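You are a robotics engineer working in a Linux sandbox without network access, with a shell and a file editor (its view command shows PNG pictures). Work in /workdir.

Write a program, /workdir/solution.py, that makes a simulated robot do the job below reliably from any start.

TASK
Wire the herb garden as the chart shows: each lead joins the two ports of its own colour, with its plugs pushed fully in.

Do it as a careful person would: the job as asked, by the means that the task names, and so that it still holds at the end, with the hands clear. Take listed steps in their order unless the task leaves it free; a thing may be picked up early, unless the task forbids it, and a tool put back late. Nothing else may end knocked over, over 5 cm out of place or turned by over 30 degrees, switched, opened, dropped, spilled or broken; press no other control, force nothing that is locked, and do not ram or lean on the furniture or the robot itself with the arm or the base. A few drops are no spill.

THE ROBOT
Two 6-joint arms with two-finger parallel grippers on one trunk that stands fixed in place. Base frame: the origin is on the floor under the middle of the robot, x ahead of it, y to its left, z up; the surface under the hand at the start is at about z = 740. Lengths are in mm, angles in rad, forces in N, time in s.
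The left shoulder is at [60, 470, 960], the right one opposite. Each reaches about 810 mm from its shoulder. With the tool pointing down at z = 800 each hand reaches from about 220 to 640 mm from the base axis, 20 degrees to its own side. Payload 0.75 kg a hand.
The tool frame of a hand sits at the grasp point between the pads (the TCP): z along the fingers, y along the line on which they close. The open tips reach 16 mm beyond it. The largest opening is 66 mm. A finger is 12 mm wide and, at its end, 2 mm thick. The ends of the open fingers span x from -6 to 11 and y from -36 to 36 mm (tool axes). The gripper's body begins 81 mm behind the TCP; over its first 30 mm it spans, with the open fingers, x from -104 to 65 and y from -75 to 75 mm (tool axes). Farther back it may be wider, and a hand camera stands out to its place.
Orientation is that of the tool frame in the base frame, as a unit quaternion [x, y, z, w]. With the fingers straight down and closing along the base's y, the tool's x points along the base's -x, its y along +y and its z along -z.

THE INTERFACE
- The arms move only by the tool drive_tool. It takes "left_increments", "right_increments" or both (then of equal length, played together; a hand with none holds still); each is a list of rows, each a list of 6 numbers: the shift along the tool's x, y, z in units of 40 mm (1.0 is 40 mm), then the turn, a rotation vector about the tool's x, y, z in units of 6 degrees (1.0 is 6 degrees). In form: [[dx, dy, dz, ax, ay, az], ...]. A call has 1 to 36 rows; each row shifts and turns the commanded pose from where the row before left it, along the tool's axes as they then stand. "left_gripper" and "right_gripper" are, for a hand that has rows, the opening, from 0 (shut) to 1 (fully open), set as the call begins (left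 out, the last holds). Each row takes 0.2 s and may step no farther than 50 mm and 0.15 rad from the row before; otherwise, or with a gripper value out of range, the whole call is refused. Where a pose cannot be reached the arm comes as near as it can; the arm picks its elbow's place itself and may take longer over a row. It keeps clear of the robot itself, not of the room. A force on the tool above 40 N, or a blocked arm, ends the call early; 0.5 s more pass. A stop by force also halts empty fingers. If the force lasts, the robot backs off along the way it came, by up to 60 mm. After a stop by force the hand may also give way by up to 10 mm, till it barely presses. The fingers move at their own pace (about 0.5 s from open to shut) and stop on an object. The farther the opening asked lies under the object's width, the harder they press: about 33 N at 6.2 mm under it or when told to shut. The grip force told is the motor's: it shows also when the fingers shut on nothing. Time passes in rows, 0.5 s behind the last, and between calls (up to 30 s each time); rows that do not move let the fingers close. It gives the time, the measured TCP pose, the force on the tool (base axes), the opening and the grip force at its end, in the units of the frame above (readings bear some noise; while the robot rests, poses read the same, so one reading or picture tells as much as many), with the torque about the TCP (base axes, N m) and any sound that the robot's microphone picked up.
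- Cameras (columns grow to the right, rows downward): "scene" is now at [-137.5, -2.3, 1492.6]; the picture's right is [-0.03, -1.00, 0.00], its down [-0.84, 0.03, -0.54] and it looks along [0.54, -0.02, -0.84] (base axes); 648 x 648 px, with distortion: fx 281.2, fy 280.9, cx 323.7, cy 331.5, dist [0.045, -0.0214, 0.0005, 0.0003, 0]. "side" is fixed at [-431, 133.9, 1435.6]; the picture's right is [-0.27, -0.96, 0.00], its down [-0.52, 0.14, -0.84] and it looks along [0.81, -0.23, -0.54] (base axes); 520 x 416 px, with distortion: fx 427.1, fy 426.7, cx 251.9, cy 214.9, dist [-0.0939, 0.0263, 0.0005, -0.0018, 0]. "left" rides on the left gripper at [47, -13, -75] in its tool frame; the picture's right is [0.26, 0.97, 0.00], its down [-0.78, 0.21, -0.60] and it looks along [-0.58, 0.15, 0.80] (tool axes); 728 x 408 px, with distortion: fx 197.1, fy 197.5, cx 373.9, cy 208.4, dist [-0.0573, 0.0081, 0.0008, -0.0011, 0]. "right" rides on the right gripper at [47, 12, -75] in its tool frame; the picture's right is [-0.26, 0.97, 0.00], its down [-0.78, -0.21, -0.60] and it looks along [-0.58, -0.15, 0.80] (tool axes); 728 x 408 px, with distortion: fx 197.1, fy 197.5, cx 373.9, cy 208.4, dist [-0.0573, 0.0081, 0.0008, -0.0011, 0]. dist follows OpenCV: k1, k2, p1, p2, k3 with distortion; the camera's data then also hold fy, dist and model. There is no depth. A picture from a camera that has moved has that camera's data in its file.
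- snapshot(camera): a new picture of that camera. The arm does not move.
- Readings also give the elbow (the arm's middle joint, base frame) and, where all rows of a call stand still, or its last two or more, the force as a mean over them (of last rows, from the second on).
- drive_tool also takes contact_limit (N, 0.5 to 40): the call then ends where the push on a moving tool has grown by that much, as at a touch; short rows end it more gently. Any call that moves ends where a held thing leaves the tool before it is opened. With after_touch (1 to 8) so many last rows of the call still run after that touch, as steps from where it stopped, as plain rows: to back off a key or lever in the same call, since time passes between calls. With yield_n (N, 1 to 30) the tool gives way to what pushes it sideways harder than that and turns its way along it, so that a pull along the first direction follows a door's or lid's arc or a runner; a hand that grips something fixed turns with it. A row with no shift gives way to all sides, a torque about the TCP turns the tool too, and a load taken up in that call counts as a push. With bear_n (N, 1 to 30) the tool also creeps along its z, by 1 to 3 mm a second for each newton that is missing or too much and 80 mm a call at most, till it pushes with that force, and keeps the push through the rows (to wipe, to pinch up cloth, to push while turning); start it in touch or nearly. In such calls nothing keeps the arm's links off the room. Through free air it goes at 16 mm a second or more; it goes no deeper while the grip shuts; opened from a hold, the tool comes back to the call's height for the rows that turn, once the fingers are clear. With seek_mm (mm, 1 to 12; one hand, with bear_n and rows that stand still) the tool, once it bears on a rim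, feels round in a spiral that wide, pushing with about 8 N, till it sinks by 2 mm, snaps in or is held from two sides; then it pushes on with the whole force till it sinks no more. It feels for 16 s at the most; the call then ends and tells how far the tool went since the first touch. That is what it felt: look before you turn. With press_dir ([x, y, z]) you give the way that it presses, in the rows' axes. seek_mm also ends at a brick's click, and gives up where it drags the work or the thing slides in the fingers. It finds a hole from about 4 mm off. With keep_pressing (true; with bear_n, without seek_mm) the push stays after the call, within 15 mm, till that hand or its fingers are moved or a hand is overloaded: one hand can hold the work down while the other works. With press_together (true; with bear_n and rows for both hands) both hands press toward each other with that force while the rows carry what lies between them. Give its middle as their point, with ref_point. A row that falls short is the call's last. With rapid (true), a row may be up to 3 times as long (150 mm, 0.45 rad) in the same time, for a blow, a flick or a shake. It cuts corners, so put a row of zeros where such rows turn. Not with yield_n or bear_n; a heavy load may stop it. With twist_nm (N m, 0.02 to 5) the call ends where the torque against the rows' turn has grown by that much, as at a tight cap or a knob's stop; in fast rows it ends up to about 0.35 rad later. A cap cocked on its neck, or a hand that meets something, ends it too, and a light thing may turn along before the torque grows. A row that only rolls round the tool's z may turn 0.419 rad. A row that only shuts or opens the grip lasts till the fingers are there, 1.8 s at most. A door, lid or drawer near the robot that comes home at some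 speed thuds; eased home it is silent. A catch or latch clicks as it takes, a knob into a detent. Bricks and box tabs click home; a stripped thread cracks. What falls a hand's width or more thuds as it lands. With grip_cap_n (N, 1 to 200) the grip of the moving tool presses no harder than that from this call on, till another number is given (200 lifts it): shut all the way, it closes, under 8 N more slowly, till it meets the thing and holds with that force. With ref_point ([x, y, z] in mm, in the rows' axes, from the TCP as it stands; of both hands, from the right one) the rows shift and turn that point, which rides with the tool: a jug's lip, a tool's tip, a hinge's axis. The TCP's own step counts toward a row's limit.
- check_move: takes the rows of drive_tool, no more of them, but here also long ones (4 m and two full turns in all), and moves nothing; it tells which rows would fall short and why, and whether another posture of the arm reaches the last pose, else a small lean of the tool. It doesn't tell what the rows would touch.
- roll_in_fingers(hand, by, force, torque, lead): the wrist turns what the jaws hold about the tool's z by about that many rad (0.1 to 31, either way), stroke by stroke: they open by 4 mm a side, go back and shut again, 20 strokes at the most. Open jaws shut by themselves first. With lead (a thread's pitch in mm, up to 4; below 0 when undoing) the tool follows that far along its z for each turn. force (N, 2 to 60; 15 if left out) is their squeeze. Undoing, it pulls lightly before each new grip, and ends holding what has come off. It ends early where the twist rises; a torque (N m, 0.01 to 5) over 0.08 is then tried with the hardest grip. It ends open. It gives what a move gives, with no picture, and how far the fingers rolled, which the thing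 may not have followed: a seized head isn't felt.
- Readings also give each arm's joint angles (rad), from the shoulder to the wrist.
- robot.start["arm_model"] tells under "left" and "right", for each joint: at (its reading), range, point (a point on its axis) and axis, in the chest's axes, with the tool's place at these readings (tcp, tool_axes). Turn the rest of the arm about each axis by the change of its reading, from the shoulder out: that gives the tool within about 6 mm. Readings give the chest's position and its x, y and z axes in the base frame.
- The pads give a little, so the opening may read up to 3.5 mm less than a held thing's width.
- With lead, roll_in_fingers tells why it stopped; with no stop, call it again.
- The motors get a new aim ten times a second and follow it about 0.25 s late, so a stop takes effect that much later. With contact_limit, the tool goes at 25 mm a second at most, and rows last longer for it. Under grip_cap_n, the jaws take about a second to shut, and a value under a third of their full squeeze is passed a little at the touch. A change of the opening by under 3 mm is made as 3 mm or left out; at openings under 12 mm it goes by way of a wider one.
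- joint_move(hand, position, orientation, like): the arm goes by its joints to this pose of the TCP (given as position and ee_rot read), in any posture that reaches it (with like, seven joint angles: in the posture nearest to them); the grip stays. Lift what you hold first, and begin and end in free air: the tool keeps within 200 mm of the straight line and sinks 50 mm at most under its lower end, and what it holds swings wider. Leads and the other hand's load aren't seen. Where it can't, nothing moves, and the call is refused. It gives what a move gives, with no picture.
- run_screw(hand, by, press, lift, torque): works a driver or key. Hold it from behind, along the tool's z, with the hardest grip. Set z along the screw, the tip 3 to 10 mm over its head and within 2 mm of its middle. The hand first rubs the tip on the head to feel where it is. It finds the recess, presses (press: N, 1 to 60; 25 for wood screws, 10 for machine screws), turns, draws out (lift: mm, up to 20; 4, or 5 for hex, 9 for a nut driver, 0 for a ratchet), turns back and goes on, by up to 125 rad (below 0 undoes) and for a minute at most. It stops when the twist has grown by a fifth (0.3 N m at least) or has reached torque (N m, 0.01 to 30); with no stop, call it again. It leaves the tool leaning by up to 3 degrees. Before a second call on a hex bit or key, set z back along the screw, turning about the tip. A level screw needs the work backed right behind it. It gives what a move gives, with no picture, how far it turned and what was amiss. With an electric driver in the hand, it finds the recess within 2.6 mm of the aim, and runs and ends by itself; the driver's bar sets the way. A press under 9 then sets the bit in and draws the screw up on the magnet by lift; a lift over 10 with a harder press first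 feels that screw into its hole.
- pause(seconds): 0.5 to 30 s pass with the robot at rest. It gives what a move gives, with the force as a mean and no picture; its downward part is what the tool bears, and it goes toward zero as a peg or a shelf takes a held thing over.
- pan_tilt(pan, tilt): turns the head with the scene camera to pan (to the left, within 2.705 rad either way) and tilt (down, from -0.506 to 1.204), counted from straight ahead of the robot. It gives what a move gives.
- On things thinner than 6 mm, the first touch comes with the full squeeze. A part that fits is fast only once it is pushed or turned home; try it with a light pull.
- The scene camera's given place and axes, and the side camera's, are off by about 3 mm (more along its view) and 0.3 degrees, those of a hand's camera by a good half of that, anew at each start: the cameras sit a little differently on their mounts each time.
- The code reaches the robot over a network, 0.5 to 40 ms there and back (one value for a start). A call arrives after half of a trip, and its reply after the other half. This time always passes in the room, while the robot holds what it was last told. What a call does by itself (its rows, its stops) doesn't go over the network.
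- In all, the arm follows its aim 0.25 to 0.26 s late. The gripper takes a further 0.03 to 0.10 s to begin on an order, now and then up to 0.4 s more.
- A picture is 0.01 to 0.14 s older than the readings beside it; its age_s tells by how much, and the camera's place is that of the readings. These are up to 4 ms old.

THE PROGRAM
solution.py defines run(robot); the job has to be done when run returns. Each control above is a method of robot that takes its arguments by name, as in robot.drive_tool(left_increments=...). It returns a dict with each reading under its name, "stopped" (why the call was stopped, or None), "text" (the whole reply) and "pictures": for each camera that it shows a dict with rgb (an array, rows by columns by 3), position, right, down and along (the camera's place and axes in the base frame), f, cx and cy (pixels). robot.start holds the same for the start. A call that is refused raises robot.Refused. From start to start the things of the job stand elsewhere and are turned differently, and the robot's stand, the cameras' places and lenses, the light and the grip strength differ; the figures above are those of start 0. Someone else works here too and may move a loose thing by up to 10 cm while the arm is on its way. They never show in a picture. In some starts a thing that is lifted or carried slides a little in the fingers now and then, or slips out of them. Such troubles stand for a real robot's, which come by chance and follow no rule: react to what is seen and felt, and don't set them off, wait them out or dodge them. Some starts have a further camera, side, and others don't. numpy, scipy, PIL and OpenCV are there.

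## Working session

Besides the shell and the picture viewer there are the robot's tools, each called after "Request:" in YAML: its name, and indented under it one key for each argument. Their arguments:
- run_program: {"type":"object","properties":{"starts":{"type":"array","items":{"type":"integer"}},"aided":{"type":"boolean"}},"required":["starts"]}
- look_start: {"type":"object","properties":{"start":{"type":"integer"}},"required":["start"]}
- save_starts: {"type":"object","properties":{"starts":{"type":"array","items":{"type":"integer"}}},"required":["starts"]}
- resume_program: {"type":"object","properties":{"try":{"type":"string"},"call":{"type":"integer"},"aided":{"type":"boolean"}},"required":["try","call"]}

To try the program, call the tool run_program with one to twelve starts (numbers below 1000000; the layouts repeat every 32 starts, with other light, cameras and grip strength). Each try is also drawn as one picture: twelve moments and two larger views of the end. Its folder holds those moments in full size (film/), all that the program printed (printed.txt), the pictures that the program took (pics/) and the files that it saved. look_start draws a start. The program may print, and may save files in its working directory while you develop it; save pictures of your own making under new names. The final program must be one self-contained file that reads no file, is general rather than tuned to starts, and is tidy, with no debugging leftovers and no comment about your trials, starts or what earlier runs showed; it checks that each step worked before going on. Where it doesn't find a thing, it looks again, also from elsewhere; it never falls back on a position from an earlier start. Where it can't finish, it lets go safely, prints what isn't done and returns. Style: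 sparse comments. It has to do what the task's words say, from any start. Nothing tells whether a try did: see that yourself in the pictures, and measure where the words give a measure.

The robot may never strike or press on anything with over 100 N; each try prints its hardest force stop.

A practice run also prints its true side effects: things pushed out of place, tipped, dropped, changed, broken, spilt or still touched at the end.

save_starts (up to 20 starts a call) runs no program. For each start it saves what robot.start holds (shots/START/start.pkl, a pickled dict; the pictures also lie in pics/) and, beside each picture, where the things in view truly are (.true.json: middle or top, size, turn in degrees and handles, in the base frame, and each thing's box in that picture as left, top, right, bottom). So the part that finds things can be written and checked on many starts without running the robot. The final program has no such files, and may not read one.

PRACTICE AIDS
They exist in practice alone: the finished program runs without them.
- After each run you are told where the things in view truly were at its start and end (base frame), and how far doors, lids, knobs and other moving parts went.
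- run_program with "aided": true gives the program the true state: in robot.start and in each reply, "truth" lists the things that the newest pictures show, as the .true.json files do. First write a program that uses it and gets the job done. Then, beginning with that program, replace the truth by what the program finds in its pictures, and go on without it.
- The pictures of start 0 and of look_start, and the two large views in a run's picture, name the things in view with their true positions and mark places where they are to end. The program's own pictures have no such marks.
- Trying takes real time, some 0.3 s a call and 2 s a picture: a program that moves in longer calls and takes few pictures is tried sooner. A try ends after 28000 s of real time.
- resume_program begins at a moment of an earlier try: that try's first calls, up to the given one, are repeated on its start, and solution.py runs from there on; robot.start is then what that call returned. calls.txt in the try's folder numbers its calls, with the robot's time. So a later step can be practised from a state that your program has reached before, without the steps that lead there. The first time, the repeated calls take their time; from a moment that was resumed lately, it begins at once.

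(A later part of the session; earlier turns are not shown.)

View /workdir/dev/v.png

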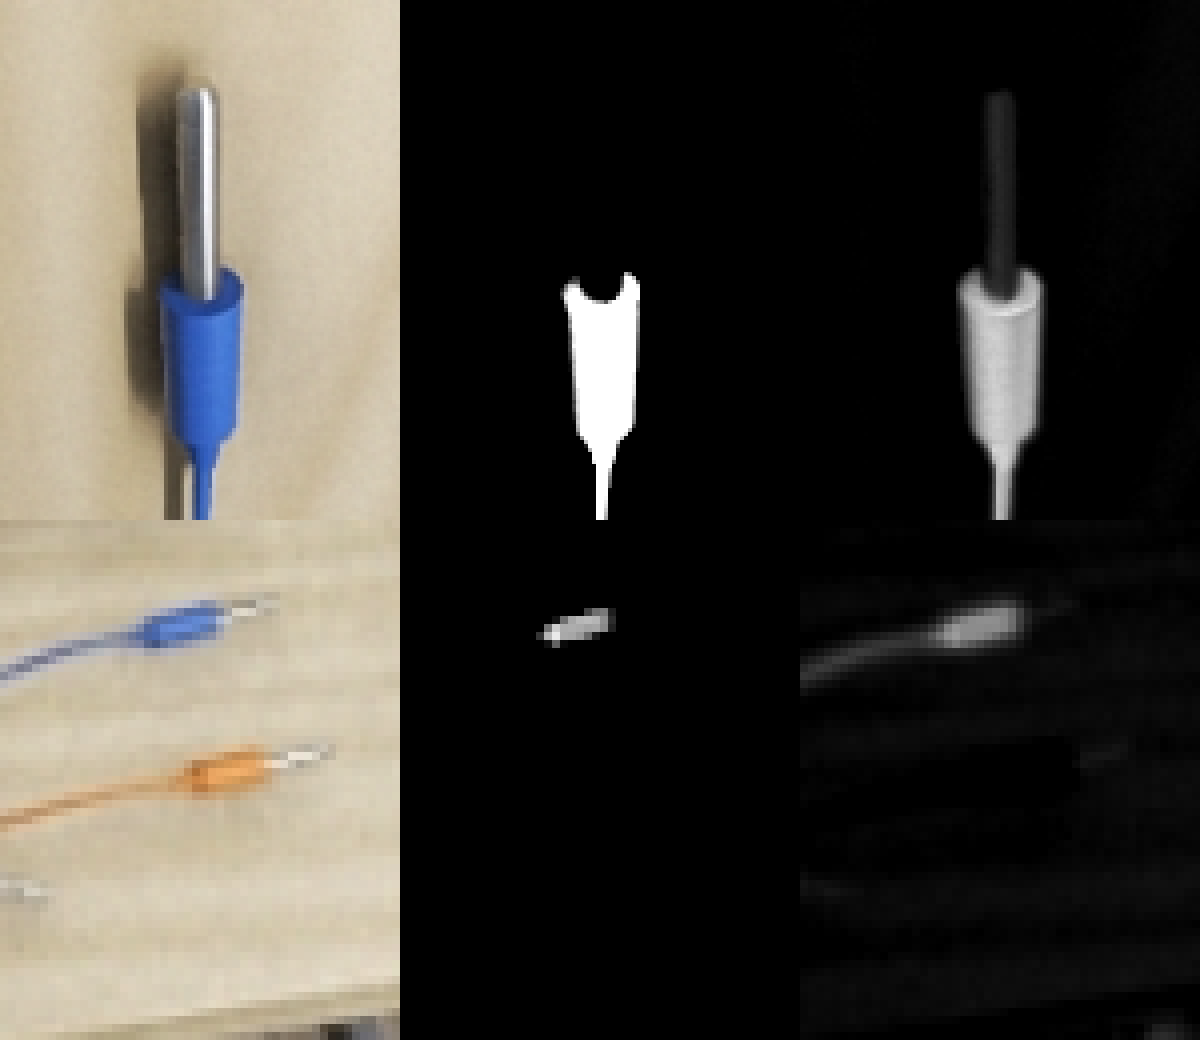

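```bash
cd /workdir/src; wc -l *.py; cat head.py vis.py
```

```text
   22 a1.py
    8 a10.py
   27 a11.py
    9 a12.py
    8 a13.py
   16 a14.py
   16 a15.py
    8 a2.py
   16 a3.py
   13 a4.py
   36 a5.py
   13 a6.py
   20 a7.py
   23 a8.py
   35 a9.py
  197 arm.py
    7 build.py
   25 dbg.py
    9 env.py
   48 head.py
  420 job.py
   10 logs.py
  209 plan.py
   10 t1.py
    7 t2.py
   17 t3.py
   21 t4.py
   22 t5.py
    8 t6.py
   16 t7.py
   36 t8.py
   14 v.py
  375 vis.py
   28 x1.py
   21 x2.py
 1770 total
"""Wires the herb garden: each lead goes between the two ports of its own colour.

Lengths are in mm. The devices stand in a row along y with their ports facing the robot.
"""
import copy
import itertools
from dataclasses import dataclass

import cv2
import numpy as np
from scipy import ndimage
from scipy.optimize import least_squares, linear_sum_assignment
from scipy.spatial.transform import Rotation

TABLE_Z = 740.0
PORT_Z = TABLE_Z + 42
RING_R = 10.4
BODY_R, BODY_HALF, PIN_LENGTH = 7.0, 14.0, 30.0
TIP = BODY_HALF + PIN_LENGTH
X, Y, Z = np.eye(3)
norm = np.linalg.norm


def unit(v):
    return v / norm(v, axis=-1, keepdims=True)


def turn(vector):
    return cv2.Rodrigues(np.asarray(vector, float))[0]


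def turn_vector(R):
    return Rotation.from_matrix(R).as_rotvec()


def heading(yaw):
    return np.stack([np.cos(yaw), np.sin(yaw), 0 * yaw], -1)


def orient(yaw, tilt, roll=0.0):
    """Tool axes for a level plug pointing along yaw: the fingers lean by tilt toward
    its pin and are rolled round it."""
    return turn(Z * yaw) @ turn(X * roll) @ turn(Y * (np.pi - tilt))


def grid(xs, ys, zs):
    return np.stack(np.broadcast_arrays(xs, ys, zs), -1).astype(float)


# ---------------------------------------------------------------- pictures

# Hue and its spread in degrees, for the rings round the ports.
HUE = {'red': (0, 14), 'orange': (25, 11), 'yellow': (51, 13), 'green': (130, 40), 'blue': (220, 35)}
# Log colour ratios (red/green + i green/blue) of the leads, relative to the wooden top.
TINT = {'red': 0.85 - 0.16j, 'orange': 0.40 + 0.44j, 'yellow': 0.02 + 0.72j,
        'green': -0.66 + 0.25j, 'blue': -0.48 - 0.82j}
WOOD = 0.13 + 0.27j


def tint(rgb):
    logs = np.log(rgb + 10)
    return logs[..., 0] - logs[..., 1] + 1j * (logs[..., 1] - logs[..., 2])


def chroma(rgb):
    r, g, b = np.moveaxis(rgb, -1, 0)
    return r - (g + b) / 2 + 0.866j * (g - b)


def hue_error(c, colour):
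    return np.degrees(np.angle(c * np.exp(-1j * np.radians(HUE[colour][0])))) / HUE[colour][1]


def hue_score(rgb, colour):
    c = chroma(rgb) / (rgb.mean(-1) + 40)
    return (abs(c) * np.exp(-0.5 * hue_error(c, colour) ** 2)).astype(np.float32)


class View:
    """A picture with its camera."""

    def __init__(self, picture, wood=WOOD):
        self.rgb = np.asarray(picture['rgb'], np.float32)
        self.f = np.array([picture['f'], picture.get('fy', picture['f'])], float)
        self.centre = np.array([picture['cx'], picture['cy']], float)
        self.dist = np.array(picture.get('dist', np.zeros(5)), float)
        self.p = np.array(picture['position'], float)
        axes = np.array([picture[k] for k in ('right', 'down', 'along')], float)
        self.R = Rotation.from_matrix(axes.T).as_matrix()
        self.wood, self.masks = wood, {}

    def in_frame(self, p, R):
        other = copy.copy(self)
        other.p, other.R = R.T @ (self.p - p), R.T @ self.R
        return other

    def turned(self, rotation, about):
        other = copy.copy(self)
        other.p, other.R = about + rotation @ (self.p - about), rotation @ self.R
        return other

    def project(self, points):
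        P = (points - self.p) @ self.R
        depth = np.maximum(P[..., 2], 1e-3)
        x, y = P[..., 0] / depth, P[..., 1] / depth
        k1, k2, p1, p2, k3 = self.dist
        r2 = x * x + y * y
        gain = 1 + r2 * (k1 + r2 * (k2 + r2 * k3))
        uv = np.stack([x * gain + 2 * p1 * x * y + p2 * (r2 + 2 * x * x),
                       y * gain + p1 * (r2 + 2 * y * y) + 2 * p2 * x * y], -1) * self.f + self.centre
        uv[r2 > 7] = -1e4
        return uv

    def rays(self, uv):
        K = np.array([[self.f[0], 0, self.centre[0]], [0, self.f[1], self.centre[1]], [0, 0, 1]])
        flat = cv2.undistortPointsIter(uv.reshape(-1, 1, 2), K, self.dist, None, None, (3, 40, 1e-7))
        return np.c_[flat.reshape(-1, 2), np.ones(len(uv))] @ self.R.T

    def sample(self, uv, image=None):
        image = self.rgb if image is None else image
        flat = uv.reshape(-1, 2).astype(np.float32)
        sheet = np.resize(flat, (len(flat) // 1024 + 1, 1024, 2))
        out = cv2.remap(image, sheet, None, cv2.INTER_LINEAR).reshape((-1,) + image.shape[2:])
        return out[:len(flat)].reshape(uv.shape[:-1] + image.shape[2:])

    def at(self, points, image=None):
        return self.sample(self.project(points), image)

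    def balance(self, face):
        """Measures this camera's colour cast on the table in front of the devices."""
        rgb = self.at(grid(np.linspace(face - 230, face - 20, 40)[:, None],
                           np.linspace(-600, 500, 220), TABLE_Z))
        z = tint(rgb)
        z = z[(rgb.mean(-1) > 70) & (abs(z - WOOD) < 0.25)]
        if len(z) > 100:
            self.wood, self.masks = np.median(z.real) + 1j * np.median(z.imag), {}
        return self.wood

    def mask(self, colour, strict=True):
        """How much each pixel looks like the lead of this colour, from 0 to 1."""
        low = 0.3 if colour != 'blue' else 0.5 if strict else 0.35
        if (colour, low) not in self.masks:
            u = (tint(self.rgb) - self.wood) / TINT[colour]
            spread = 0.33 if colour in ('orange', 'yellow') else 0.5
            self.masks[colour, low] = np.float32(np.clip((u.real - low) / (0.8 - low), 0, 1)
                                                 * np.clip(1.8 - 1.3 * abs(np.angle(u)) / spread, 0, 1))
        return self.masks[colour, low]

    def foreign(self, colour):
        """Where leads of other colours are, without the thin fringes that colours have at their edges."""
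        others = np.max([self.mask(c) for c in TINT if c != colour], 0)
        return cv2.morphologyEx(np.maximum(others - self.mask(colour), 0), cv2.MORPH_OPEN, np.ones((3, 3)))


def find_skew(view):
    """The small turn of the camera that lines up the straight edges in its picture with the base's axes."""
    found = cv2.createLineSegmentDetector().detect(np.uint8(255 * (view.rgb.mean(-1) / 255) ** 0.7))[0]
    ends = np.reshape([] if found is None else found, (-1, 2, 2)).astype(float)
    leads = cv2.dilate(np.max([view.mask(c) for c in TINT], 0), np.ones((9, 9)))
    ends = ends[(norm(ends[:, 0] - ends[:, 1], axis=1) > 14) & (view.sample(ends.mean(1), leads) < 0.4)]
    if len(ends) < 20:
        return np.eye(3)
    length = norm(ends[:, 0] - ends[:, 1], axis=1)
    normals, best = unit(np.cross(view.rays(ends[:, 0]), view.rays(ends[:, 1]))), np.zeros(3)
    for span in (0.14, 0.02):
        g = np.linspace(-span, span, 21)
        turns = best + grid(g[:, None, None], g[:, None], g).reshape(-1, 3)
        misfit = abs(normals + np.cross(turns[:, None], normals)).min(-1) / np.maximum(0.004 + 0.25 / length, span / 15)
        best = turns[(np.exp(-misfit ** 2 / 2) @ np.sqrt(length) - turns ** 2 @ [800, 3000, 800]).argmax()]
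    note('      skew', np.degrees(best))  #D
    return turn(best)


def find_ports(view):
    """The row of coloured rings in a picture from above, as how sure and a list of (colour, place)."""
    xs, ys, dz = np.arange(380, 680, 2.0), np.arange(-760, 620, 2.0), np.arange(-20, 20.1, 2)
    offset = dz + 1j * dz[:, None]
    ring, outside = abs(abs(offset) - RING_R + 1) < 3, abs(abs(offset) - 18) < 2
    kernels = []
    for direction in 1j ** np.arange(4):
        sector = abs(np.angle(offset / direction)) <= np.pi / 4
        kernels.append(ring * sector / (ring * sector).sum() - outside * sector / (outside * sector).sum())
    colours, strength = [], []
    for x in xs:
        strip = view.at(grid(x, ys, PORT_Z + dz[:, None]))
        sides = np.array([chroma(cv2.filter2D(strip, -1, k)[len(dz) // 2]) for k in kernels])
        mean = sides.mean(0)
        ground = cv2.filter2D(strip, -1, outside / outside.sum())[len(dz) // 2]
        plain = np.exp(-(abs(tint(ground) - view.wood + WOOD) / 0.24) ** 4)
        colours.append(mean)
        strength.append(plain * np.maximum((sides * np.exp(-1j * np.angle(mean))).real.min(0), 0))
    colours, strength = np.array(colours), np.array(strength)
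    names, best = list(HUE) * 2, (0, 0, [])
    for i in range(2, len(xs) - 2):
        band = strength[i - 2:i + 3] * np.array([0.9, 0.97, 1, 0.97, 0.9])[:, None]
        row, peaks = band.max(0), []
        for _ in range(len(names) + 2):
            j = row.argmax()
            peaks.append((i - 2 + band[:, j].argmax(), j))
            row[abs(ys - ys[j]) < 32] = 0
        I, J = np.array(peaks).T
        fits = np.array([np.sqrt(strength[I, J]) * np.exp(-hue_error(colours[I, J], n) ** 2 / 8) for n in names])
        chosen = linear_sum_assignment(-fits)
        if fits[chosen].sum() > best[0]:
            face = np.median(xs[I[chosen[1]]])
            best = (fits[chosen].sum(), fits[chosen].min() / np.median(fits[chosen]),
                    [(n, np.array([face, y, PORT_Z])) for n, y in zip(names, ys[J[chosen[1]]])])
    note('ports', best[0], best[1])  #D
    return best[1:]


def search_ring(view, guess, colour, reach):
    """Rough place of a ring of this colour near the guess, or None."""
    step = 0.75
    g, k = np.arange(-reach - 20, reach + 20.1, step), np.arange(-18, 18.1, step)
    points = guess + grid(0, g, g[:, None])
    score = np.minimum(hue_score(view.at(points), colour), 0.25)
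    radius, best = np.hypot(k, k[:, None]), (0.05, None)
    for scale in (0.8, 0.87, 0.93, 1, 1.07, 1.15, 1.24):
        ring = abs(radius - RING_R * scale) < 1.4 * scale
        rest = (abs(radius - 15 * scale) < 1.5) | (radius < 7 * scale)
        match = cv2.filter2D(score, -1, ring / ring.sum() - rest / rest.sum())
        match[np.hypot(g, g[:, None]) > reach] = 0
        i = np.unravel_index(match.argmax(), match.shape)
        if match[i] > best[0]:
            best = match[i], view.p + (points[i] - view.p) / scale
    return best[1]


def fit_ring(view, centre, colour, depth=None):
    """Exact middle of a ring that may be partly hidden, or None."""
    angle = np.linspace(0, 2 * np.pi, 72, endpoint=False)
    spokes, r = grid(0, np.cos(angle), np.sin(angle)), np.arange(5.6, 15.3, 0.2)
    for _ in range(3):
        rgb = view.at(centre + spokes[:, None] * r[:, None])
        ground = (rgb[:, :4].mean(1) + rgb[:, -4:].mean(1)) / 2
        paint = rgb[:, abs(r - RING_R) < 0.9].mean(1)
        u = (paint - ground)[:, None]
        share = ((rgb - ground[:, None]) * u).sum(-1) / ((u * u).sum(-1) + 1e-6)
        good = (hue_score(paint, colour) > 0.08) & (abs(np.c_[share[:, :4], share[:, -4:]]).max(1) < 0.3)
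        share = np.clip(share - 0.25, 0, 0.5)
        width = share.sum(1) * 0.4
        good &= (width > 2.2) & (width < 5)
        if good.sum() < (36 if depth is None else 20):
            return None
        middle = (share * r).sum(1)[good] / share.sum(1)[good]
        rays = view.rays(view.project(centre + spokes[good] * middle[:, None]))

        def misfit(c):
            on_face = view.p + rays * (c[0] - view.p[0]) / rays[:, :1]
            return np.r_[norm(on_face - c, axis=1) - RING_R, 0 if depth is None else (c[0] - depth) / 8]

        centre = least_squares(misfit, centre, loss='soft_l1', f_scale=0.15).x
    note('      ring', centre, good.sum())  #D
    return centre


def plug_score(view, mask, centres, axes):
    """How well plugs with these body centres and pin directions explain the mask."""
    c, a = centres[..., None, None, :], axes[..., None, None, :]
    across = unit(np.cross(a, view.p - c))

    def seen(along, side):
        return view.at(c + a * np.reshape(along, (-1, 1, 1)) + across * np.reshape(side, (-1, 1)), mask)

    body, both = [-11, -4, 4, 11], (-1, -2)
    return (seen(body, [-4.5, 0, 4.5]).mean(both) - 0.7 * seen(body, [-10.5, 10.5]).mean(both)
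            + 0.3 * seen([-20, -26, -34], [0]).mean(both) - 0.4 * seen([-28, -36], [-7, 7]).mean(both)
            - 0.5 * seen([21, 27, 34], [-8, -4, 0, 4, 8]).max(-1).mean(-1))


def find_lying(view, mask, xs, ys, z, expected=0.0, trust=0.0):
    """Plugs that lie in this area, as (score, body centre, yaw), best first."""
    def best(c, span, yaws):
        g = np.linspace(-span, span, 7)
        centres = c + grid(g[:, None], g, 0).reshape(-1, 1, 3)
        score = plug_score(view, mask, centres, heading(yaws)) + trust * (np.cos(yaws - expected) - 1)
        i, j = np.unravel_index(score.argmax(), score.shape)
        return score[i, j], centres[i, 0], yaws[j]

    places = grid(xs[:, None], ys, z)
    blobs = ndimage.gaussian_filter(view.at(places, mask), 5 / (xs[1] - xs[0]))
    found, kept = [], []
    while len(found) < 14 and blobs.max() > 0.15:
        c = places[np.unravel_index(blobs.argmax(), blobs.shape)]
        blobs[norm(places - c, axis=-1) < 18] = 0
        _, c, yaw = best(c, 9, np.arange(24) * np.pi / 12)
        found += [best(c, 4.5, yaw + flip + np.linspace(-0.24, 0.24, 7)) for flip in (0, np.pi)]
    for plug in sorted(found, key=lambda f: -f[0]):
        if all(norm(plug[1] - other[1]) > 25 for other in kept):
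            kept.append(plug)
    return kept


def outline(eye, c, a, n=16):
    """The silhouette of a plug's body seen from eye, as four runs of points."""
    t = (eye - c) @ a
    out = eye - c - t * a
    e = unit(out)
    f = np.cross(a, e)
    graze = np.arccos(min(BODY_R / norm(out), 0.999))
    u = (np.arange(n) + 0.5) / n
    near, far = graze * (2 * u - 1), -graze - u * (2 * np.pi - 2 * graze)
    runs = [(-graze + 0 * u, 2 * u - 1), (far if t > BODY_HALF else near, 1 + 0 * u),
            (graze + 0 * u, 1 - 2 * u), ((far if t < -BODY_HALF else near)[::-1], -1 + 0 * u)]
    return np.array([c + np.outer(along, a) * BODY_HALF
                     + BODY_R * (np.outer(np.cos(angle), e) + np.outer(np.sin(angle), f))
                     for angle, along in runs])


def contour(view, c, a):
    """The silhouette's points, their pixels and the outward normals there."""
    points = outline(view.p, c, a)
    uv = view.project(points)
    normals = unit(np.gradient(uv, axis=1)[..., ::-1] * [1, -1]).reshape(-1, 2)
    uv = uv.reshape(-1, 2)
    return points.reshape(-1, 3), uv, normals * np.sign(((uv - uv.mean(0)) * normals).sum(1))[:, None]


def find_edges(view, mask, uv, normals, reach):
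    """Where the mask ends along each normal, and how sharply."""
    t = np.arange(-reach - 3, reach + 3.01, 0.25)
    lines = uv[:, None] + normals[:, None] * t[:, None]
    total = np.cumsum(view.sample(lines, mask), 1)
    drop = (2 * total[:, 12:-12] - total[:, :-24] - total[:, 24:]) / 12
    rows, j = np.arange(len(uv)), (drop - 0.02 * abs(t[12:-12])).argmax(1)
    rgb = view.sample(lines)[rows[:, None], j[:, None] + 12 + np.arange(-10, 11)]
    rgb = rgb - rgb[:, -1:]
    share = np.clip((rgb * rgb[:, :1]).sum(-1) / ((rgb[:, :1] ** 2).sum(-1) + 1e-6), 0, 1)
    return uv + normals * (t[j + 12] + (share.sum(1) - 10.5) * 0.25)[:, None], drop[rows, j]


def fit_body(view, colour, shape, spread, visible=None, reaches=(6, 4, 2, 2)):
    """Fits shape(x) -> (centre, axis) to the body's edges; gives these and the share that fits."""
    x, mask = np.zeros(len(spread)), view.mask(colour)
    hidden = cv2.dilate(view.foreign(colour), np.ones((5, 5)))
    for reach in reaches:
        c, a = shape(x)
        points, uv, normals = contour(view, c, a)
        edges, sharp = find_edges(view, mask, uv, normals, reach)
        good = (sharp > 0.4) & (view.sample(edges, hidden) < 0.6)
        if visible:
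            good &= visible(points - c, a)
        if good.sum() < 14:
            return None

        def misfit(v):
            model = view.project(outline(view.p, *shape(v))).reshape(-1, 2)
            return np.r_[((model - edges) * normals).sum(1)[good], v / spread]

        fit = least_squares(misfit, x, loss='soft_l1', f_scale=0.3)
        x = fit.x
    return *shape(x), (abs(fit.fun[:good.sum()]) < 0.7).sum() / len(good)


def fit_lying(view, colour, centre, yaw):
    def shape(x):
        return centre + x[:3], unit(heading(yaw + x[3] / 30) + Z * x[4] / 30)

    return fit_body(view, colour, shape, np.array([99, 99, 10, 99, 6]))


def held_axis(pitch):
    return np.stack([-np.cos(pitch), 0 * pitch, np.sin(pitch)], -1)


def fit_held(view, colour, centre, pitch):
    """The plug between the fingers, in tool axes: body centre and pitch; or None."""
    g = np.arange(-12, 12.1, 1.5)
    centres = centre + grid(g[:, None, None], np.arange(-2, 2.1, 1)[:, None], g).reshape(-1, 1, 3)
    pitches = pitch + np.radians(np.arange(-24, 25, 6))
    score = plug_score(view, view.mask(colour) + view.foreign(colour) / 2, centres, held_axis(pitches))
    score -= 0.012 * norm(centres - centre, axis=-1) + 0.3 * abs(pitches - pitch)
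    i, j = np.unravel_index(score.argmax(), score.shape)

    def shape(x):
        return centres[i, 0] + x[:3], held_axis(pitches[j] + x[3] / 30)

    def visible(points, a):
        along, side = points @ a, points[:, 1] * np.sign(view.p[1])
        return ~((side > 2) & (along > -8)) & ~((along < -13) & (abs(side) < 4.5))

    fit = fit_body(view, colour, shape, np.array([8, 2, 6, 10]), visible)
    note('      held fit', score.max(), fit)  #D
    if fit is None or fit[2] < 0.22 or (abs(fit[0] - [5, 0, 12]) > [17, 6, 13]).any():
        return None
    return fit[0], np.arctan2(fit[1][2], -fit[1][0])


def find_arch(view, colour, mouth):
    """The middle of a ring of which only the upper half shows, or None."""
    angle, score = np.linspace(-0.2, np.pi + 0.2, 30), hue_score(view.rgb, colour)
    arch, upward = grid(0, np.cos(angle), np.sin(angle)), unit(np.cross(mouth - view.p, Y))
    for span in (12, 1.2):
        g = np.linspace(-span, span, 25)[:, None]
        mouths = (mouth + g * Y + g[:, None] * upward).reshape(-1, 1, 3)
        match = sum(weight * view.at(mouths + arch * (RING_R + r), score).mean(1)
                    for r, weight in ((-2.5, -0.5), (-0.9, 0.5), (0.9, 0.5), (2.5, -0.5)))
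        mouth = mouths[match.argmax(), 0]
    note('      arch', match.max(), mouth)  #D
    return mouth if match.max() > 0.06 else None


def fit_seated(view, colour, mouth):
    """The gap between the face and the body of a plug in this port, or None if there is none."""
    mask, ray = view.mask(colour) + view.foreign(colour) / 2, unit(mouth - view.p)

    def placed(gap, yaw, pitch, farther=0.0, y=0.0):
        a = unit(np.array([1, yaw / 30, pitch / 30]))
        return mouth + farther * ray + y * Y - (BODY_HALF + gap) * a, a

    def contrast(guess):
        _, uv, normals = contour(view, *placed(*guess))
        return (view.sample(uv - 1.5 * normals, mask) - view.sample(uv + 1.5 * normals, mask)).mean()

    guess = max(itertools.product(np.arange(0, 27, 1.5), (0, -2, 2, -4, 4), (0, -2, 2)), key=contrast)
    fit = fit_body(view, colour, lambda x: placed(*(np.r_[guess, 0, 0] + x)), np.array([10, 5, 1.5, 3, 0.7]),
                   reaches=(2, 1.5, 1.5))
    note('      seated', guess, contrast(guess), fit)  #D
    if contrast(guess) < 0.3 or fit is None or fit[2] < 0.3:
        return None
    across = np.cross(ray, Y)
    return (mouth - fit[0]) @ across / (fit[1] @ across) - BODY_HALF
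```

```bash
cd /workdir/src; cat arm.py plan.py
```

```text
# ---------------------------------------------------------------- arms

JOINT_LOW = np.array([-2.9, -1.7, 0.45, -2.9, 0.05, -2.9])
JOINT_HIGH = np.array([2.9, 1.19, 3.0, 2.9, 2.1, 2.9])
COMPLIANCE = np.array([5.2, 3.6, 3.0, 10, 5, 10]) * 1e-6  # rad per N mm
FULL_OPENING = 66.0


class Arm:
    """One arm, with its kinematics and the pose that it was last told.

    skew turns the hand's axes as they are read into the true ones.
    """

    def __init__(self, robot, name):
        self.robot, self.name = robot, name
        model = robot.start['arm_model'][name]
        points = np.array(model['point'])
        upper, fore, hand = points[3] - points[1], points[5] - points[3], model['tcp'] - points[5]
        self.shoulder = robot.start['chest position'] + points[1]
        self.links = norm(upper), norm(fore), norm(hand)
        self.crank = model['at'][3] - np.arccos(unit(upper) @ unit(fore))
        self.sense, self.learnt = np.zeros(6), np.zeros((2, 6))
        self.skew, self.snapped = np.eye(3), False
        self.read(robot.start)
        self.aim = self.p, self.R

    def fk(self, q):
        waist = turn(Z * q[0])
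        fore = waist @ turn(Y * (q[1] + q[2]))
        R = fore @ turn(Z * q[3]) @ turn(Y * q[4]) @ turn(Z * q[5])
        upper = waist @ turn(Y * (q[1] + self.crank))
        return self.shoulder + np.c_[upper[:, 2], fore[:, 2], R[:, 2]] @ self.links, self.skew @ R

    def ik(self, p, R):
        (upper, fore, hand), R = self.links, self.skew.T @ R
        w = p - hand * R[:, 2] - self.shoulder
        bend = np.arccos(np.clip((w @ w - upper ** 2 - fore ** 2) / (2 * upper * fore), -1, 1))
        lean = (np.arctan2(np.hypot(w[0], w[1]), w[2])
                - np.arctan2(fore * np.sin(bend), upper + fore * np.cos(bend)))
        waist = np.arctan2(w[1], w[0])
        M = (turn(Z * waist) @ turn(Y * (lean + bend))).T @ R
        return np.array([waist, lean - self.crank, bend + self.crank, np.arctan2(M[1, 2], M[0, 2]),
                         np.arccos(np.clip(M[2, 2], -1, 1)), np.arctan2(M[2, 1], -M[2, 0])])

    def read(self, reply):
        self.p = np.array(reply[self.name + '_position'], float)
        self.R = self.skew @ Rotation.from_quat(reply[self.name + '_ee_rot']).as_matrix()
        self.q = self.ik(self.p, self.R)
        self.joints = list(reply[self.name + '_joint angles'])
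        self.force = np.array(reply[self.name + '_force'], float)
        self.opening = reply[self.name + '_opening']
        self.snapped |= 'snap' in str(reply.get('heard'))
        self.reply = reply  #D

    def correct(self, rotation):
        self.skew, self.R = rotation @ self.skew, rotation @ self.R

    def jacobian(self, q, point):
        """How a point, given in tool axes, moves with each joint."""
        places = [p + R @ point for p, R in map(self.fk, q + 1e-4 * np.eye(7, 6))]
        return (np.array(places[:6]) - places[6]).T / 1e-4

    def lead(self, q):
        """How far each joint's aim must lie from q to make up for its sag and friction."""
        fore = np.sin(q[1] + q[2])
        hand = self.fk(q)[1][:, 2] @ heading(q[0])
        weight = 0.6 * np.sin(q[1] + self.crank) + 0.4 * fore + 0.15 * hand
        sag = np.array([0, -3 - 29.5 * weight, -0.5 - 6.3 * fore, 0, 1 - 4 * hand, 0])
        friction = np.array([3.5, 12 + 11.5 * weight, 7.5, 4, 4.5, 3])
        back, forth = self.learnt
        return (sag + self.sense * friction) / 1e3 + (forth + back + self.sense * (forth - back)) / 2

    def send(self, poses, still=0, opening=None):
        """Commands these poses in turn. False if the move was cut short."""
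        rows = []
        for p, R in poses:
            (p0, R0), R = self.aim, self.skew.T @ R
            spin = turn_vector(R0.T @ R)
            n = int(max(norm(p - p0) / 48, norm(spin) / 0.145)) + 1
            for k in range(n):
                shift = (R0 @ turn(spin * k / n)).T @ (p - p0) / n
                rows.append([*(shift / 40), *(np.degrees(spin / n) / 6)])
            self.aim = p, R
        rows += [[0.0] * 6] * still
        options = {} if opening is None else {self.name + '_gripper': opening / FULL_OPENING}
        for i in range(0, len(rows), 36):
            reply = self.robot.drive_tool(**{self.name + '_increments': rows[i:i + 36]}, **options)
            self.read(reply)
            if reply['stopped'] or 'out of reach' in reply['text']:
                note('   CUT', self.name, reply['stopped'], [l for l in reply['text'].split('\n') if 'reach' in l])  #D
                self.resync()
                return False
        return True

    def follow(self, path, loads=0.0, learn=False, **options):
        """Follows joint positions. With learn, what the big joints fall short by corrects later leads."""
        before, run, poses = self.q, np.zeros(6), []
        for q, load in zip(path, np.broadcast_to(loads, (len(path), 6))):
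            sense = np.where(abs(q - before) > 3e-4, np.sign(q - before), self.sense)
            run = run * (sense == self.sense) + abs(q - before)
            before, self.sense = q, sense
            poses.append(self.fk(q + self.lead(q) + load))
        if not self.send(poses, **options):
            return False
        if learn:
            for joint in np.flatnonzero(run[:3] > 0.012):
                short = np.clip(path[-1][joint] - self.q[joint], -0.012, 0.012)
                self.learnt[int(self.sense[joint] > 0), joint] += 0.3 * short
            note('        track', self.p - self.fk(path[-1])[0], self.learnt[:, :3].ravel() * 1e3, self.force)  #D
        return True

    def line(self, p, R, step=20.0, learn=True, **options):
        spin = turn_vector(R @ self.R.T)
        n = int(max(norm(p - self.p) / step, norm(spin) / 0.1)) + 1
        return self.follow([self.ik(self.p + t * (p - self.p), turn(spin * t) @ self.R)
                            for t in np.arange(1, n + 1) / n], learn=learn, **options)

    def travel(self, p, R, **options):
        """A long move: the wrist joints turn evenly while the hand keeps to the straight line."""
        goal = self.ik(p, R)
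        n = int(max(norm(p - self.p) / 38, abs(goal - self.q).max() / 0.09)) + 1
        path = []
        for t in np.arange(1, n + 1) / n:
            q, place = self.q + t * (goal - self.q), self.p + t * (p - self.p)
            for _ in range(4):
                J = self.jacobian(q, np.zeros(3))[:, :3]
                q[:3] += np.linalg.solve(J.T @ J + 900 * np.eye(3), J.T @ (place - self.fk(q)[0]))
                q[:3] = np.clip(q[:3], np.minimum(JOINT_LOW, goal)[:3], np.maximum(JOINT_HIGH, goal)[:3])
            path.append(q)
        return self.follow(path, **options)

    def strain(self, p, R):
        """Zero for an easy posture, more near the limits, infinite out of reach."""
        q = self.ik(p, R)
        wrist = p - self.links[2] * R[:, 2] - self.shoulder
        if (q < JOINT_LOW).any() or (q > JOINT_HIGH).any() or np.hypot(*wrist[:2]) < 100:
            return np.inf
        return 30 * max(q[1] - 1.05, 0) + 40 * max(0.35 - q[4], 0)

    def extension(self, p, R):
        return norm(p - self.links[2] * R[:, 2] - self.shoulder)

    def reaches(self, p, R):
        p0, R0 = self.aim
        row = [*(R0.T @ (p - p0) / 40), *(np.degrees(turn_vector(R0.T @ self.skew.T @ R)) / 6)]
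        return 'short' not in self.robot.check_move(**{self.name + '_increments': [row]})['text']

    def at_ease(self, lift=0.0):
        self.sense = np.array([0, -lift, 0, 0, 0, 0])
        return self.fk(self.q + self.lead(self.q))

    def relax(self, lift=0.0):
        """Takes the load off whatever the hand presses on; lift takes the shoulder's friction off it too."""
        self.send([self.at_ease(lift)])

    def resync(self):
        """Gives the arm a known aim again, where it stands."""
        p, R = self.at_ease()
        p, R = self.aim = p, self.skew.T @ R
        try:
            self.read(self.robot.joint_move(hand=self.name, position=p.tolist(), like=self.joints,
                                            orientation=Rotation.from_matrix(R).as_quat().tolist()))
        except self.robot.Refused as refusal:
            note('   REFUSED', refusal)  #D
            self.aim = self.p, self.skew.T @ self.R

    def grip(self, opening):
        self.send([], still=2, opening=opening)

    def touch_down(self, p, R, up, depth):
        """Goes to p and on against up, till the hand rests on something."""
        lag = None
        for drop in np.arange(0, depth + 1, 3.0):
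            if not self.line(p - up * drop, R, 3, learn=False):
                break
            short = (self.p - p) @ up + drop
            note('        down', drop, short, self.force)  #D
            lag = np.clip(short, -1, 1) if lag is None else lag
            if short - lag > 2.8 or self.force @ up > 15:
                break
        self.relax(0.5)

    def push(self, pivot, R, advance, force, gentle, leans):
        """Goes on along x from where the hand is, bearing force on the pivot and leaning round it.

        While the arm stretches, its friction adds to the force that is read, so it bears no more than gentle then.
        """
        point = self.R.T @ (pivot - self.p)
        path = []
        for k, lean in enumerate(leans, 1):
            axes = turn(lean) @ R
            path.append(self.ik(pivot + X * advance * k / len(leans) - axes @ point, axes))
        drawing_in = np.diff([q[2] for q in [self.q] + path]) > 0.004
        forces = np.where(drawing_in, force, min(force, gentle))
        return self.follow(path, np.outer(forces, COMPLIANCE * self.jacobian(self.q, point)[0]))

# ---------------------------------------------------------------- planning

TRAVEL_Z = TABLE_Z + 88
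CLEAR_OF_FACE = 125.0
PLATFORM_X, PLATFORM_Z = 170.0, 845.0
MARGIN = 5.0
PAD_X, FINGER_END = 5.0, 20.0
TILTS = np.radians([30, 25, 37])


@dataclass(eq=False)
class Port:
    colour: str
    place: np.ndarray
    filled: bool = False
    home: bool = False
    pushes: int = 0


@dataclass(eq=False)
class Plug:
    colour: str
    centre: np.ndarray
    yaw: float


@dataclass
class Held:
    """A plug between the fingers, in tool axes."""
    centre: np.ndarray
    pitch: float

    @property
    def tip(self):
        return self.centre + TIP * held_axis(self.pitch)

    def pose(self, mouth, roll):
        """The hand's pose that puts the tip at the mouth, pointing along x."""
        R = orient(0, self.pitch, roll)
        return mouth - R @ self.tip, R


def usual_hold(tilt):
    return Held(np.array([PAD_X, 0, FINGER_END - 4]), tilt)


@dataclass
class Grasp:
    arm: Arm
    tilt: float
    roll: float
    along: float = -2.0
    side: float = 0.0
    opening: float = 25.0

    def pose(self, centre, yaw):
        """The hand round a lying plug, with a fingertip on the table."""
        R = orient(yaw, self.tilt, self.roll)
        tips = grid(np.array([[-1], [11]]), np.array([-1, 1]) * (self.opening / 2 + 1), FINGER_END)
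        depth = ((tips @ R[2]).min() + BODY_R - PAD_X * R[2, 0]) / R[2, 2]
        return centre + self.along * heading(yaw) - R @ [PAD_X, self.side, depth], R

    def up(self, yaw):
        return turn(Z * yaw) @ turn(X * self.roll) @ Z


@dataclass
class Entry:
    """A hand and its posture for pushing a plug into a port."""
    cost: float
    arm: Arm
    tilt: float
    roll: float


def hand_hull(opening):
    """Points on the outside of the fingers, the gripper's body, its cameras and the wrist."""
    points = [(x, side * (opening / 2 + 2 + 33 * min(k, 1)), FINGER_END - 55 * k)
              for k in np.arange(0, 1.6, 0.125) for side in (-1, 1) for x in (-1 - 9 * k, 11 + 4 * k)]
    for box in (((-20, 20), (-75, 75), (-81, -111)), ((30, 65), (-30, 30), (-62, -100)),
                ((-104,), (-25, 25), (-88, -140)), ((-45, 45), (-45, 45), (-220,))):
        points += itertools.product(*box)
    return np.array(points)


class Planner:
    """Chooses hands and postures, with places as the scene camera sees them."""

    def __init__(self, arms, ports):
        self.arms, self.ports = arms, ports
        self.face = ports[0].place[0]
        self.entries = {}

    def room(self, P, ports):
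        """How far these points keep from plugs in those ports."""
        offsets = [P - port.place for port in ports]
        return min((norm(d - np.clip(d[:, :1], -40, 0) * X, axis=1).min() - BODY_R for d in offsets), default=99)

    def clearance(self, p, R, opening):
        P = p + hand_hull(opening) @ R.T
        ahead, height = self.face - P[:, 0], P[:, 2] - TABLE_Z
        gaps = [np.maximum(ahead, height - 65), np.maximum(ahead + 8, height - 165), ahead + 25,
                np.maximum(P[:, 0] - PLATFORM_X, P[:, 2] - PLATFORM_Z)]
        return min(np.min(gaps), self.room(P, [port for port in self.ports if port.filled]))

    def entry(self, arm, port, tilt):
        neighbours = [p for p in self.ports if p.filled and 0 < norm(p.place - port.place) < 70]
        key = arm, port, round(tilt, 3), *neighbours
        if key not in self.entries:
            best = Entry(np.inf, arm, tilt, 0.0)
            for roll in np.radians([0, 6, -6, 12, -12, 18, -18, 24, -24, 30, -30]):
                p, R = usual_hold(tilt).pose(port.place, roll)
                home = p + X * PIN_LENGTH
                cost = (max(arm.strain(q, R) for q in (p - X * 30, home + X * 12, self.gate(p, R)[0]))
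                        + 12 * abs(roll) + 40 * max(abs(roll) - 0.33, 0) + 20 * abs(tilt - TILTS[0])
                        + max(arm.extension(home, R) - 470, 0) ** 2 / 300
                        + 3 * max(4 - self.room(home + hand_hull(20) @ R.T, neighbours), 0))
                if cost < best.cost:
                    best = Entry(cost, arm, tilt, roll)
            self.entries[key] = best
        return self.entries[key]

    def ways_in(self, port):
        """The entries to a port that are nearly as good as the best, best first."""
        ways = sorted((self.entry(arm, port, tilt) for arm in self.arms for tilt in TILTS), key=lambda e: e.cost)
        return [way for way in ways if way.cost < ways[0].cost + 16]

    def gate(self, p, R):
        """A pose from which p is reached in a straight line, and in which the hand may swing freely."""
        return np.array([min(p[0], self.face - CLEAR_OF_FACE), p[1], max(p[2], TRAVEL_Z)]), R

    def grasp_cost(self, grasp, centre, yaw):
        p, R = grasp.pose(centre, yaw)
        strain = grasp.arm.strain(p, R)
        if not np.isfinite(strain):
            return np.inf
        for q in (p + Y * 10 + X * 6, p - Y * 10 + X * 6, self.gate(p + 60 * grasp.up(yaw), R)[0]):
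            if not np.isfinite(grasp.arm.strain(q, R)):
                return np.inf
        gap = self.clearance(p, R, grasp.opening)
        return (0.5 * strain + 22 * abs(grasp.roll) + 0.25 * max(MARGIN + 8 - gap, 0)
                + 100 * max(MARGIN - gap, 0))

    def direct(self, plug, port):
        """The cheapest way from the table straight into the port, as cost, grasp and entry; or None."""
        best, ways = (45, None, None), self.ways_in(port)
        for entry in ways:
            cost = entry.cost - ways[0].cost
            for roll in np.radians([0, 8, -8, 15, -15]) if cost < best[0] else []:
                grasp = Grasp(entry.arm, entry.tilt, roll)
                total = cost + self.grasp_cost(grasp, plug.centre, plug.yaw)
                if total < best[0]:
                    best = total, grasp, entry
        return best if best[1] else None

    def any_grasp(self, plug):
        """The best grasp that will do for moving a plug on the table."""
        best = 2000, None
        for arm, tilt, roll in itertools.product(self.arms, np.radians([15, 0, 30, -15]),
                                                 np.radians([0, 10, -10, 18, -18, 26, -26, 34, -34])):
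            grasp = Grasp(arm, tilt, roll, along=0.0, opening=25.0 if abs(roll) < 0.4 else 22.0)
            cost = self.grasp_cost(grasp, plug.centre, plug.yaw) + 25 * abs(tilt * roll) + 3 * abs(tilt - 0.3)
            if cost < best[0]:
                best = cost, grasp
        return best[1]

    def free_spot(self, view, plug, grasp, port, avoid=()):
        """Where to lay a held plug so that it can be taken well for this port: a Plug, or None."""
        xs = np.arange(max(self.face - 220, PLATFORM_X + 90), self.face - 99, 8.0)
        ys = np.arange(-620, 480, 10.0)
        centres = grid(xs[:, None], ys, TABLE_Z + BODY_R).reshape(-1, 1, 3)
        yaws = np.radians(np.arange(-135, 136, 22.5))
        a = heading(yaws)
        busy = np.minimum(3 * np.max([view.mask(c, False) * (0.3 if c == plug.colour else 1) for c in TINT], 0), 1)
        cost = 0.0
        for along, side in itertools.product(range(-24, 49, 6), range(-24, 25, 6)):
            weight = 1.0 if abs(along) < 19 and abs(side) < 19 else 0.3 if abs(side) < 13 else 0.05
            cost = cost + weight * view.at(centres + along * a + side * np.cross(Z, a) - 3 * Z, busy)
        cost = 4 * cost + norm(centres - plug.centre, axis=-1) / 60 + 1.5 * (1 - a @ heading(plug.yaw))
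        cost += np.maximum(centres[..., 0] - self.face + 140, 0) / 12 + norm(centres - port.place, axis=-1) / 100
        cost[(centres + TIP * a)[..., 0] < self.face - 245] = np.inf
        for place in avoid:
            cost[norm(centres[:, 0] - place, axis=-1) < 35] += 20
        for end in (p for p in self.ports if p.colour == plug.colour and p.filled):
            slack = max(norm(plug.centre - end.place), norm(port.place - end.place) + 170)
            cost[norm(centres[:, 0] - end.place, axis=-1) > slack] = np.inf

        def within(arm, tilt, reach):
            wrist = centres - a * 210 * np.sin(tilt) + Z * 210 * np.cos(tilt)
            return norm(wrist - arm.shoulder, axis=-1) < reach

        cost[~within(grasp.arm, grasp.tilt, 590)] = np.inf
        cost += 40 * ~np.any([within(way.arm, way.tilt, 575) for way in self.ways_in(port)], 0)
        level = Grasp(grasp.arm, grasp.tilt, 0.0, grasp.along)
        best = np.inf, None
        for k in np.argsort(cost, axis=None)[:250]:
            i, j = np.unravel_index(k, cost.shape)
            if cost[i, j] >= best[0]:
                break
            spot = Plug(plug.colour, centres[i, 0], yaws[j])
            total = cost[i, j] + 0.3 * self.grasp_cost(level, spot.centre, spot.yaw)
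            if total < best[0]:
                onward = self.direct(spot, port)
                total += 0.5 * onward[0] if onward else 50
            if total < best[0]:
                best = total, spot
        note('   spot', best)  #D
        return best[1]
```

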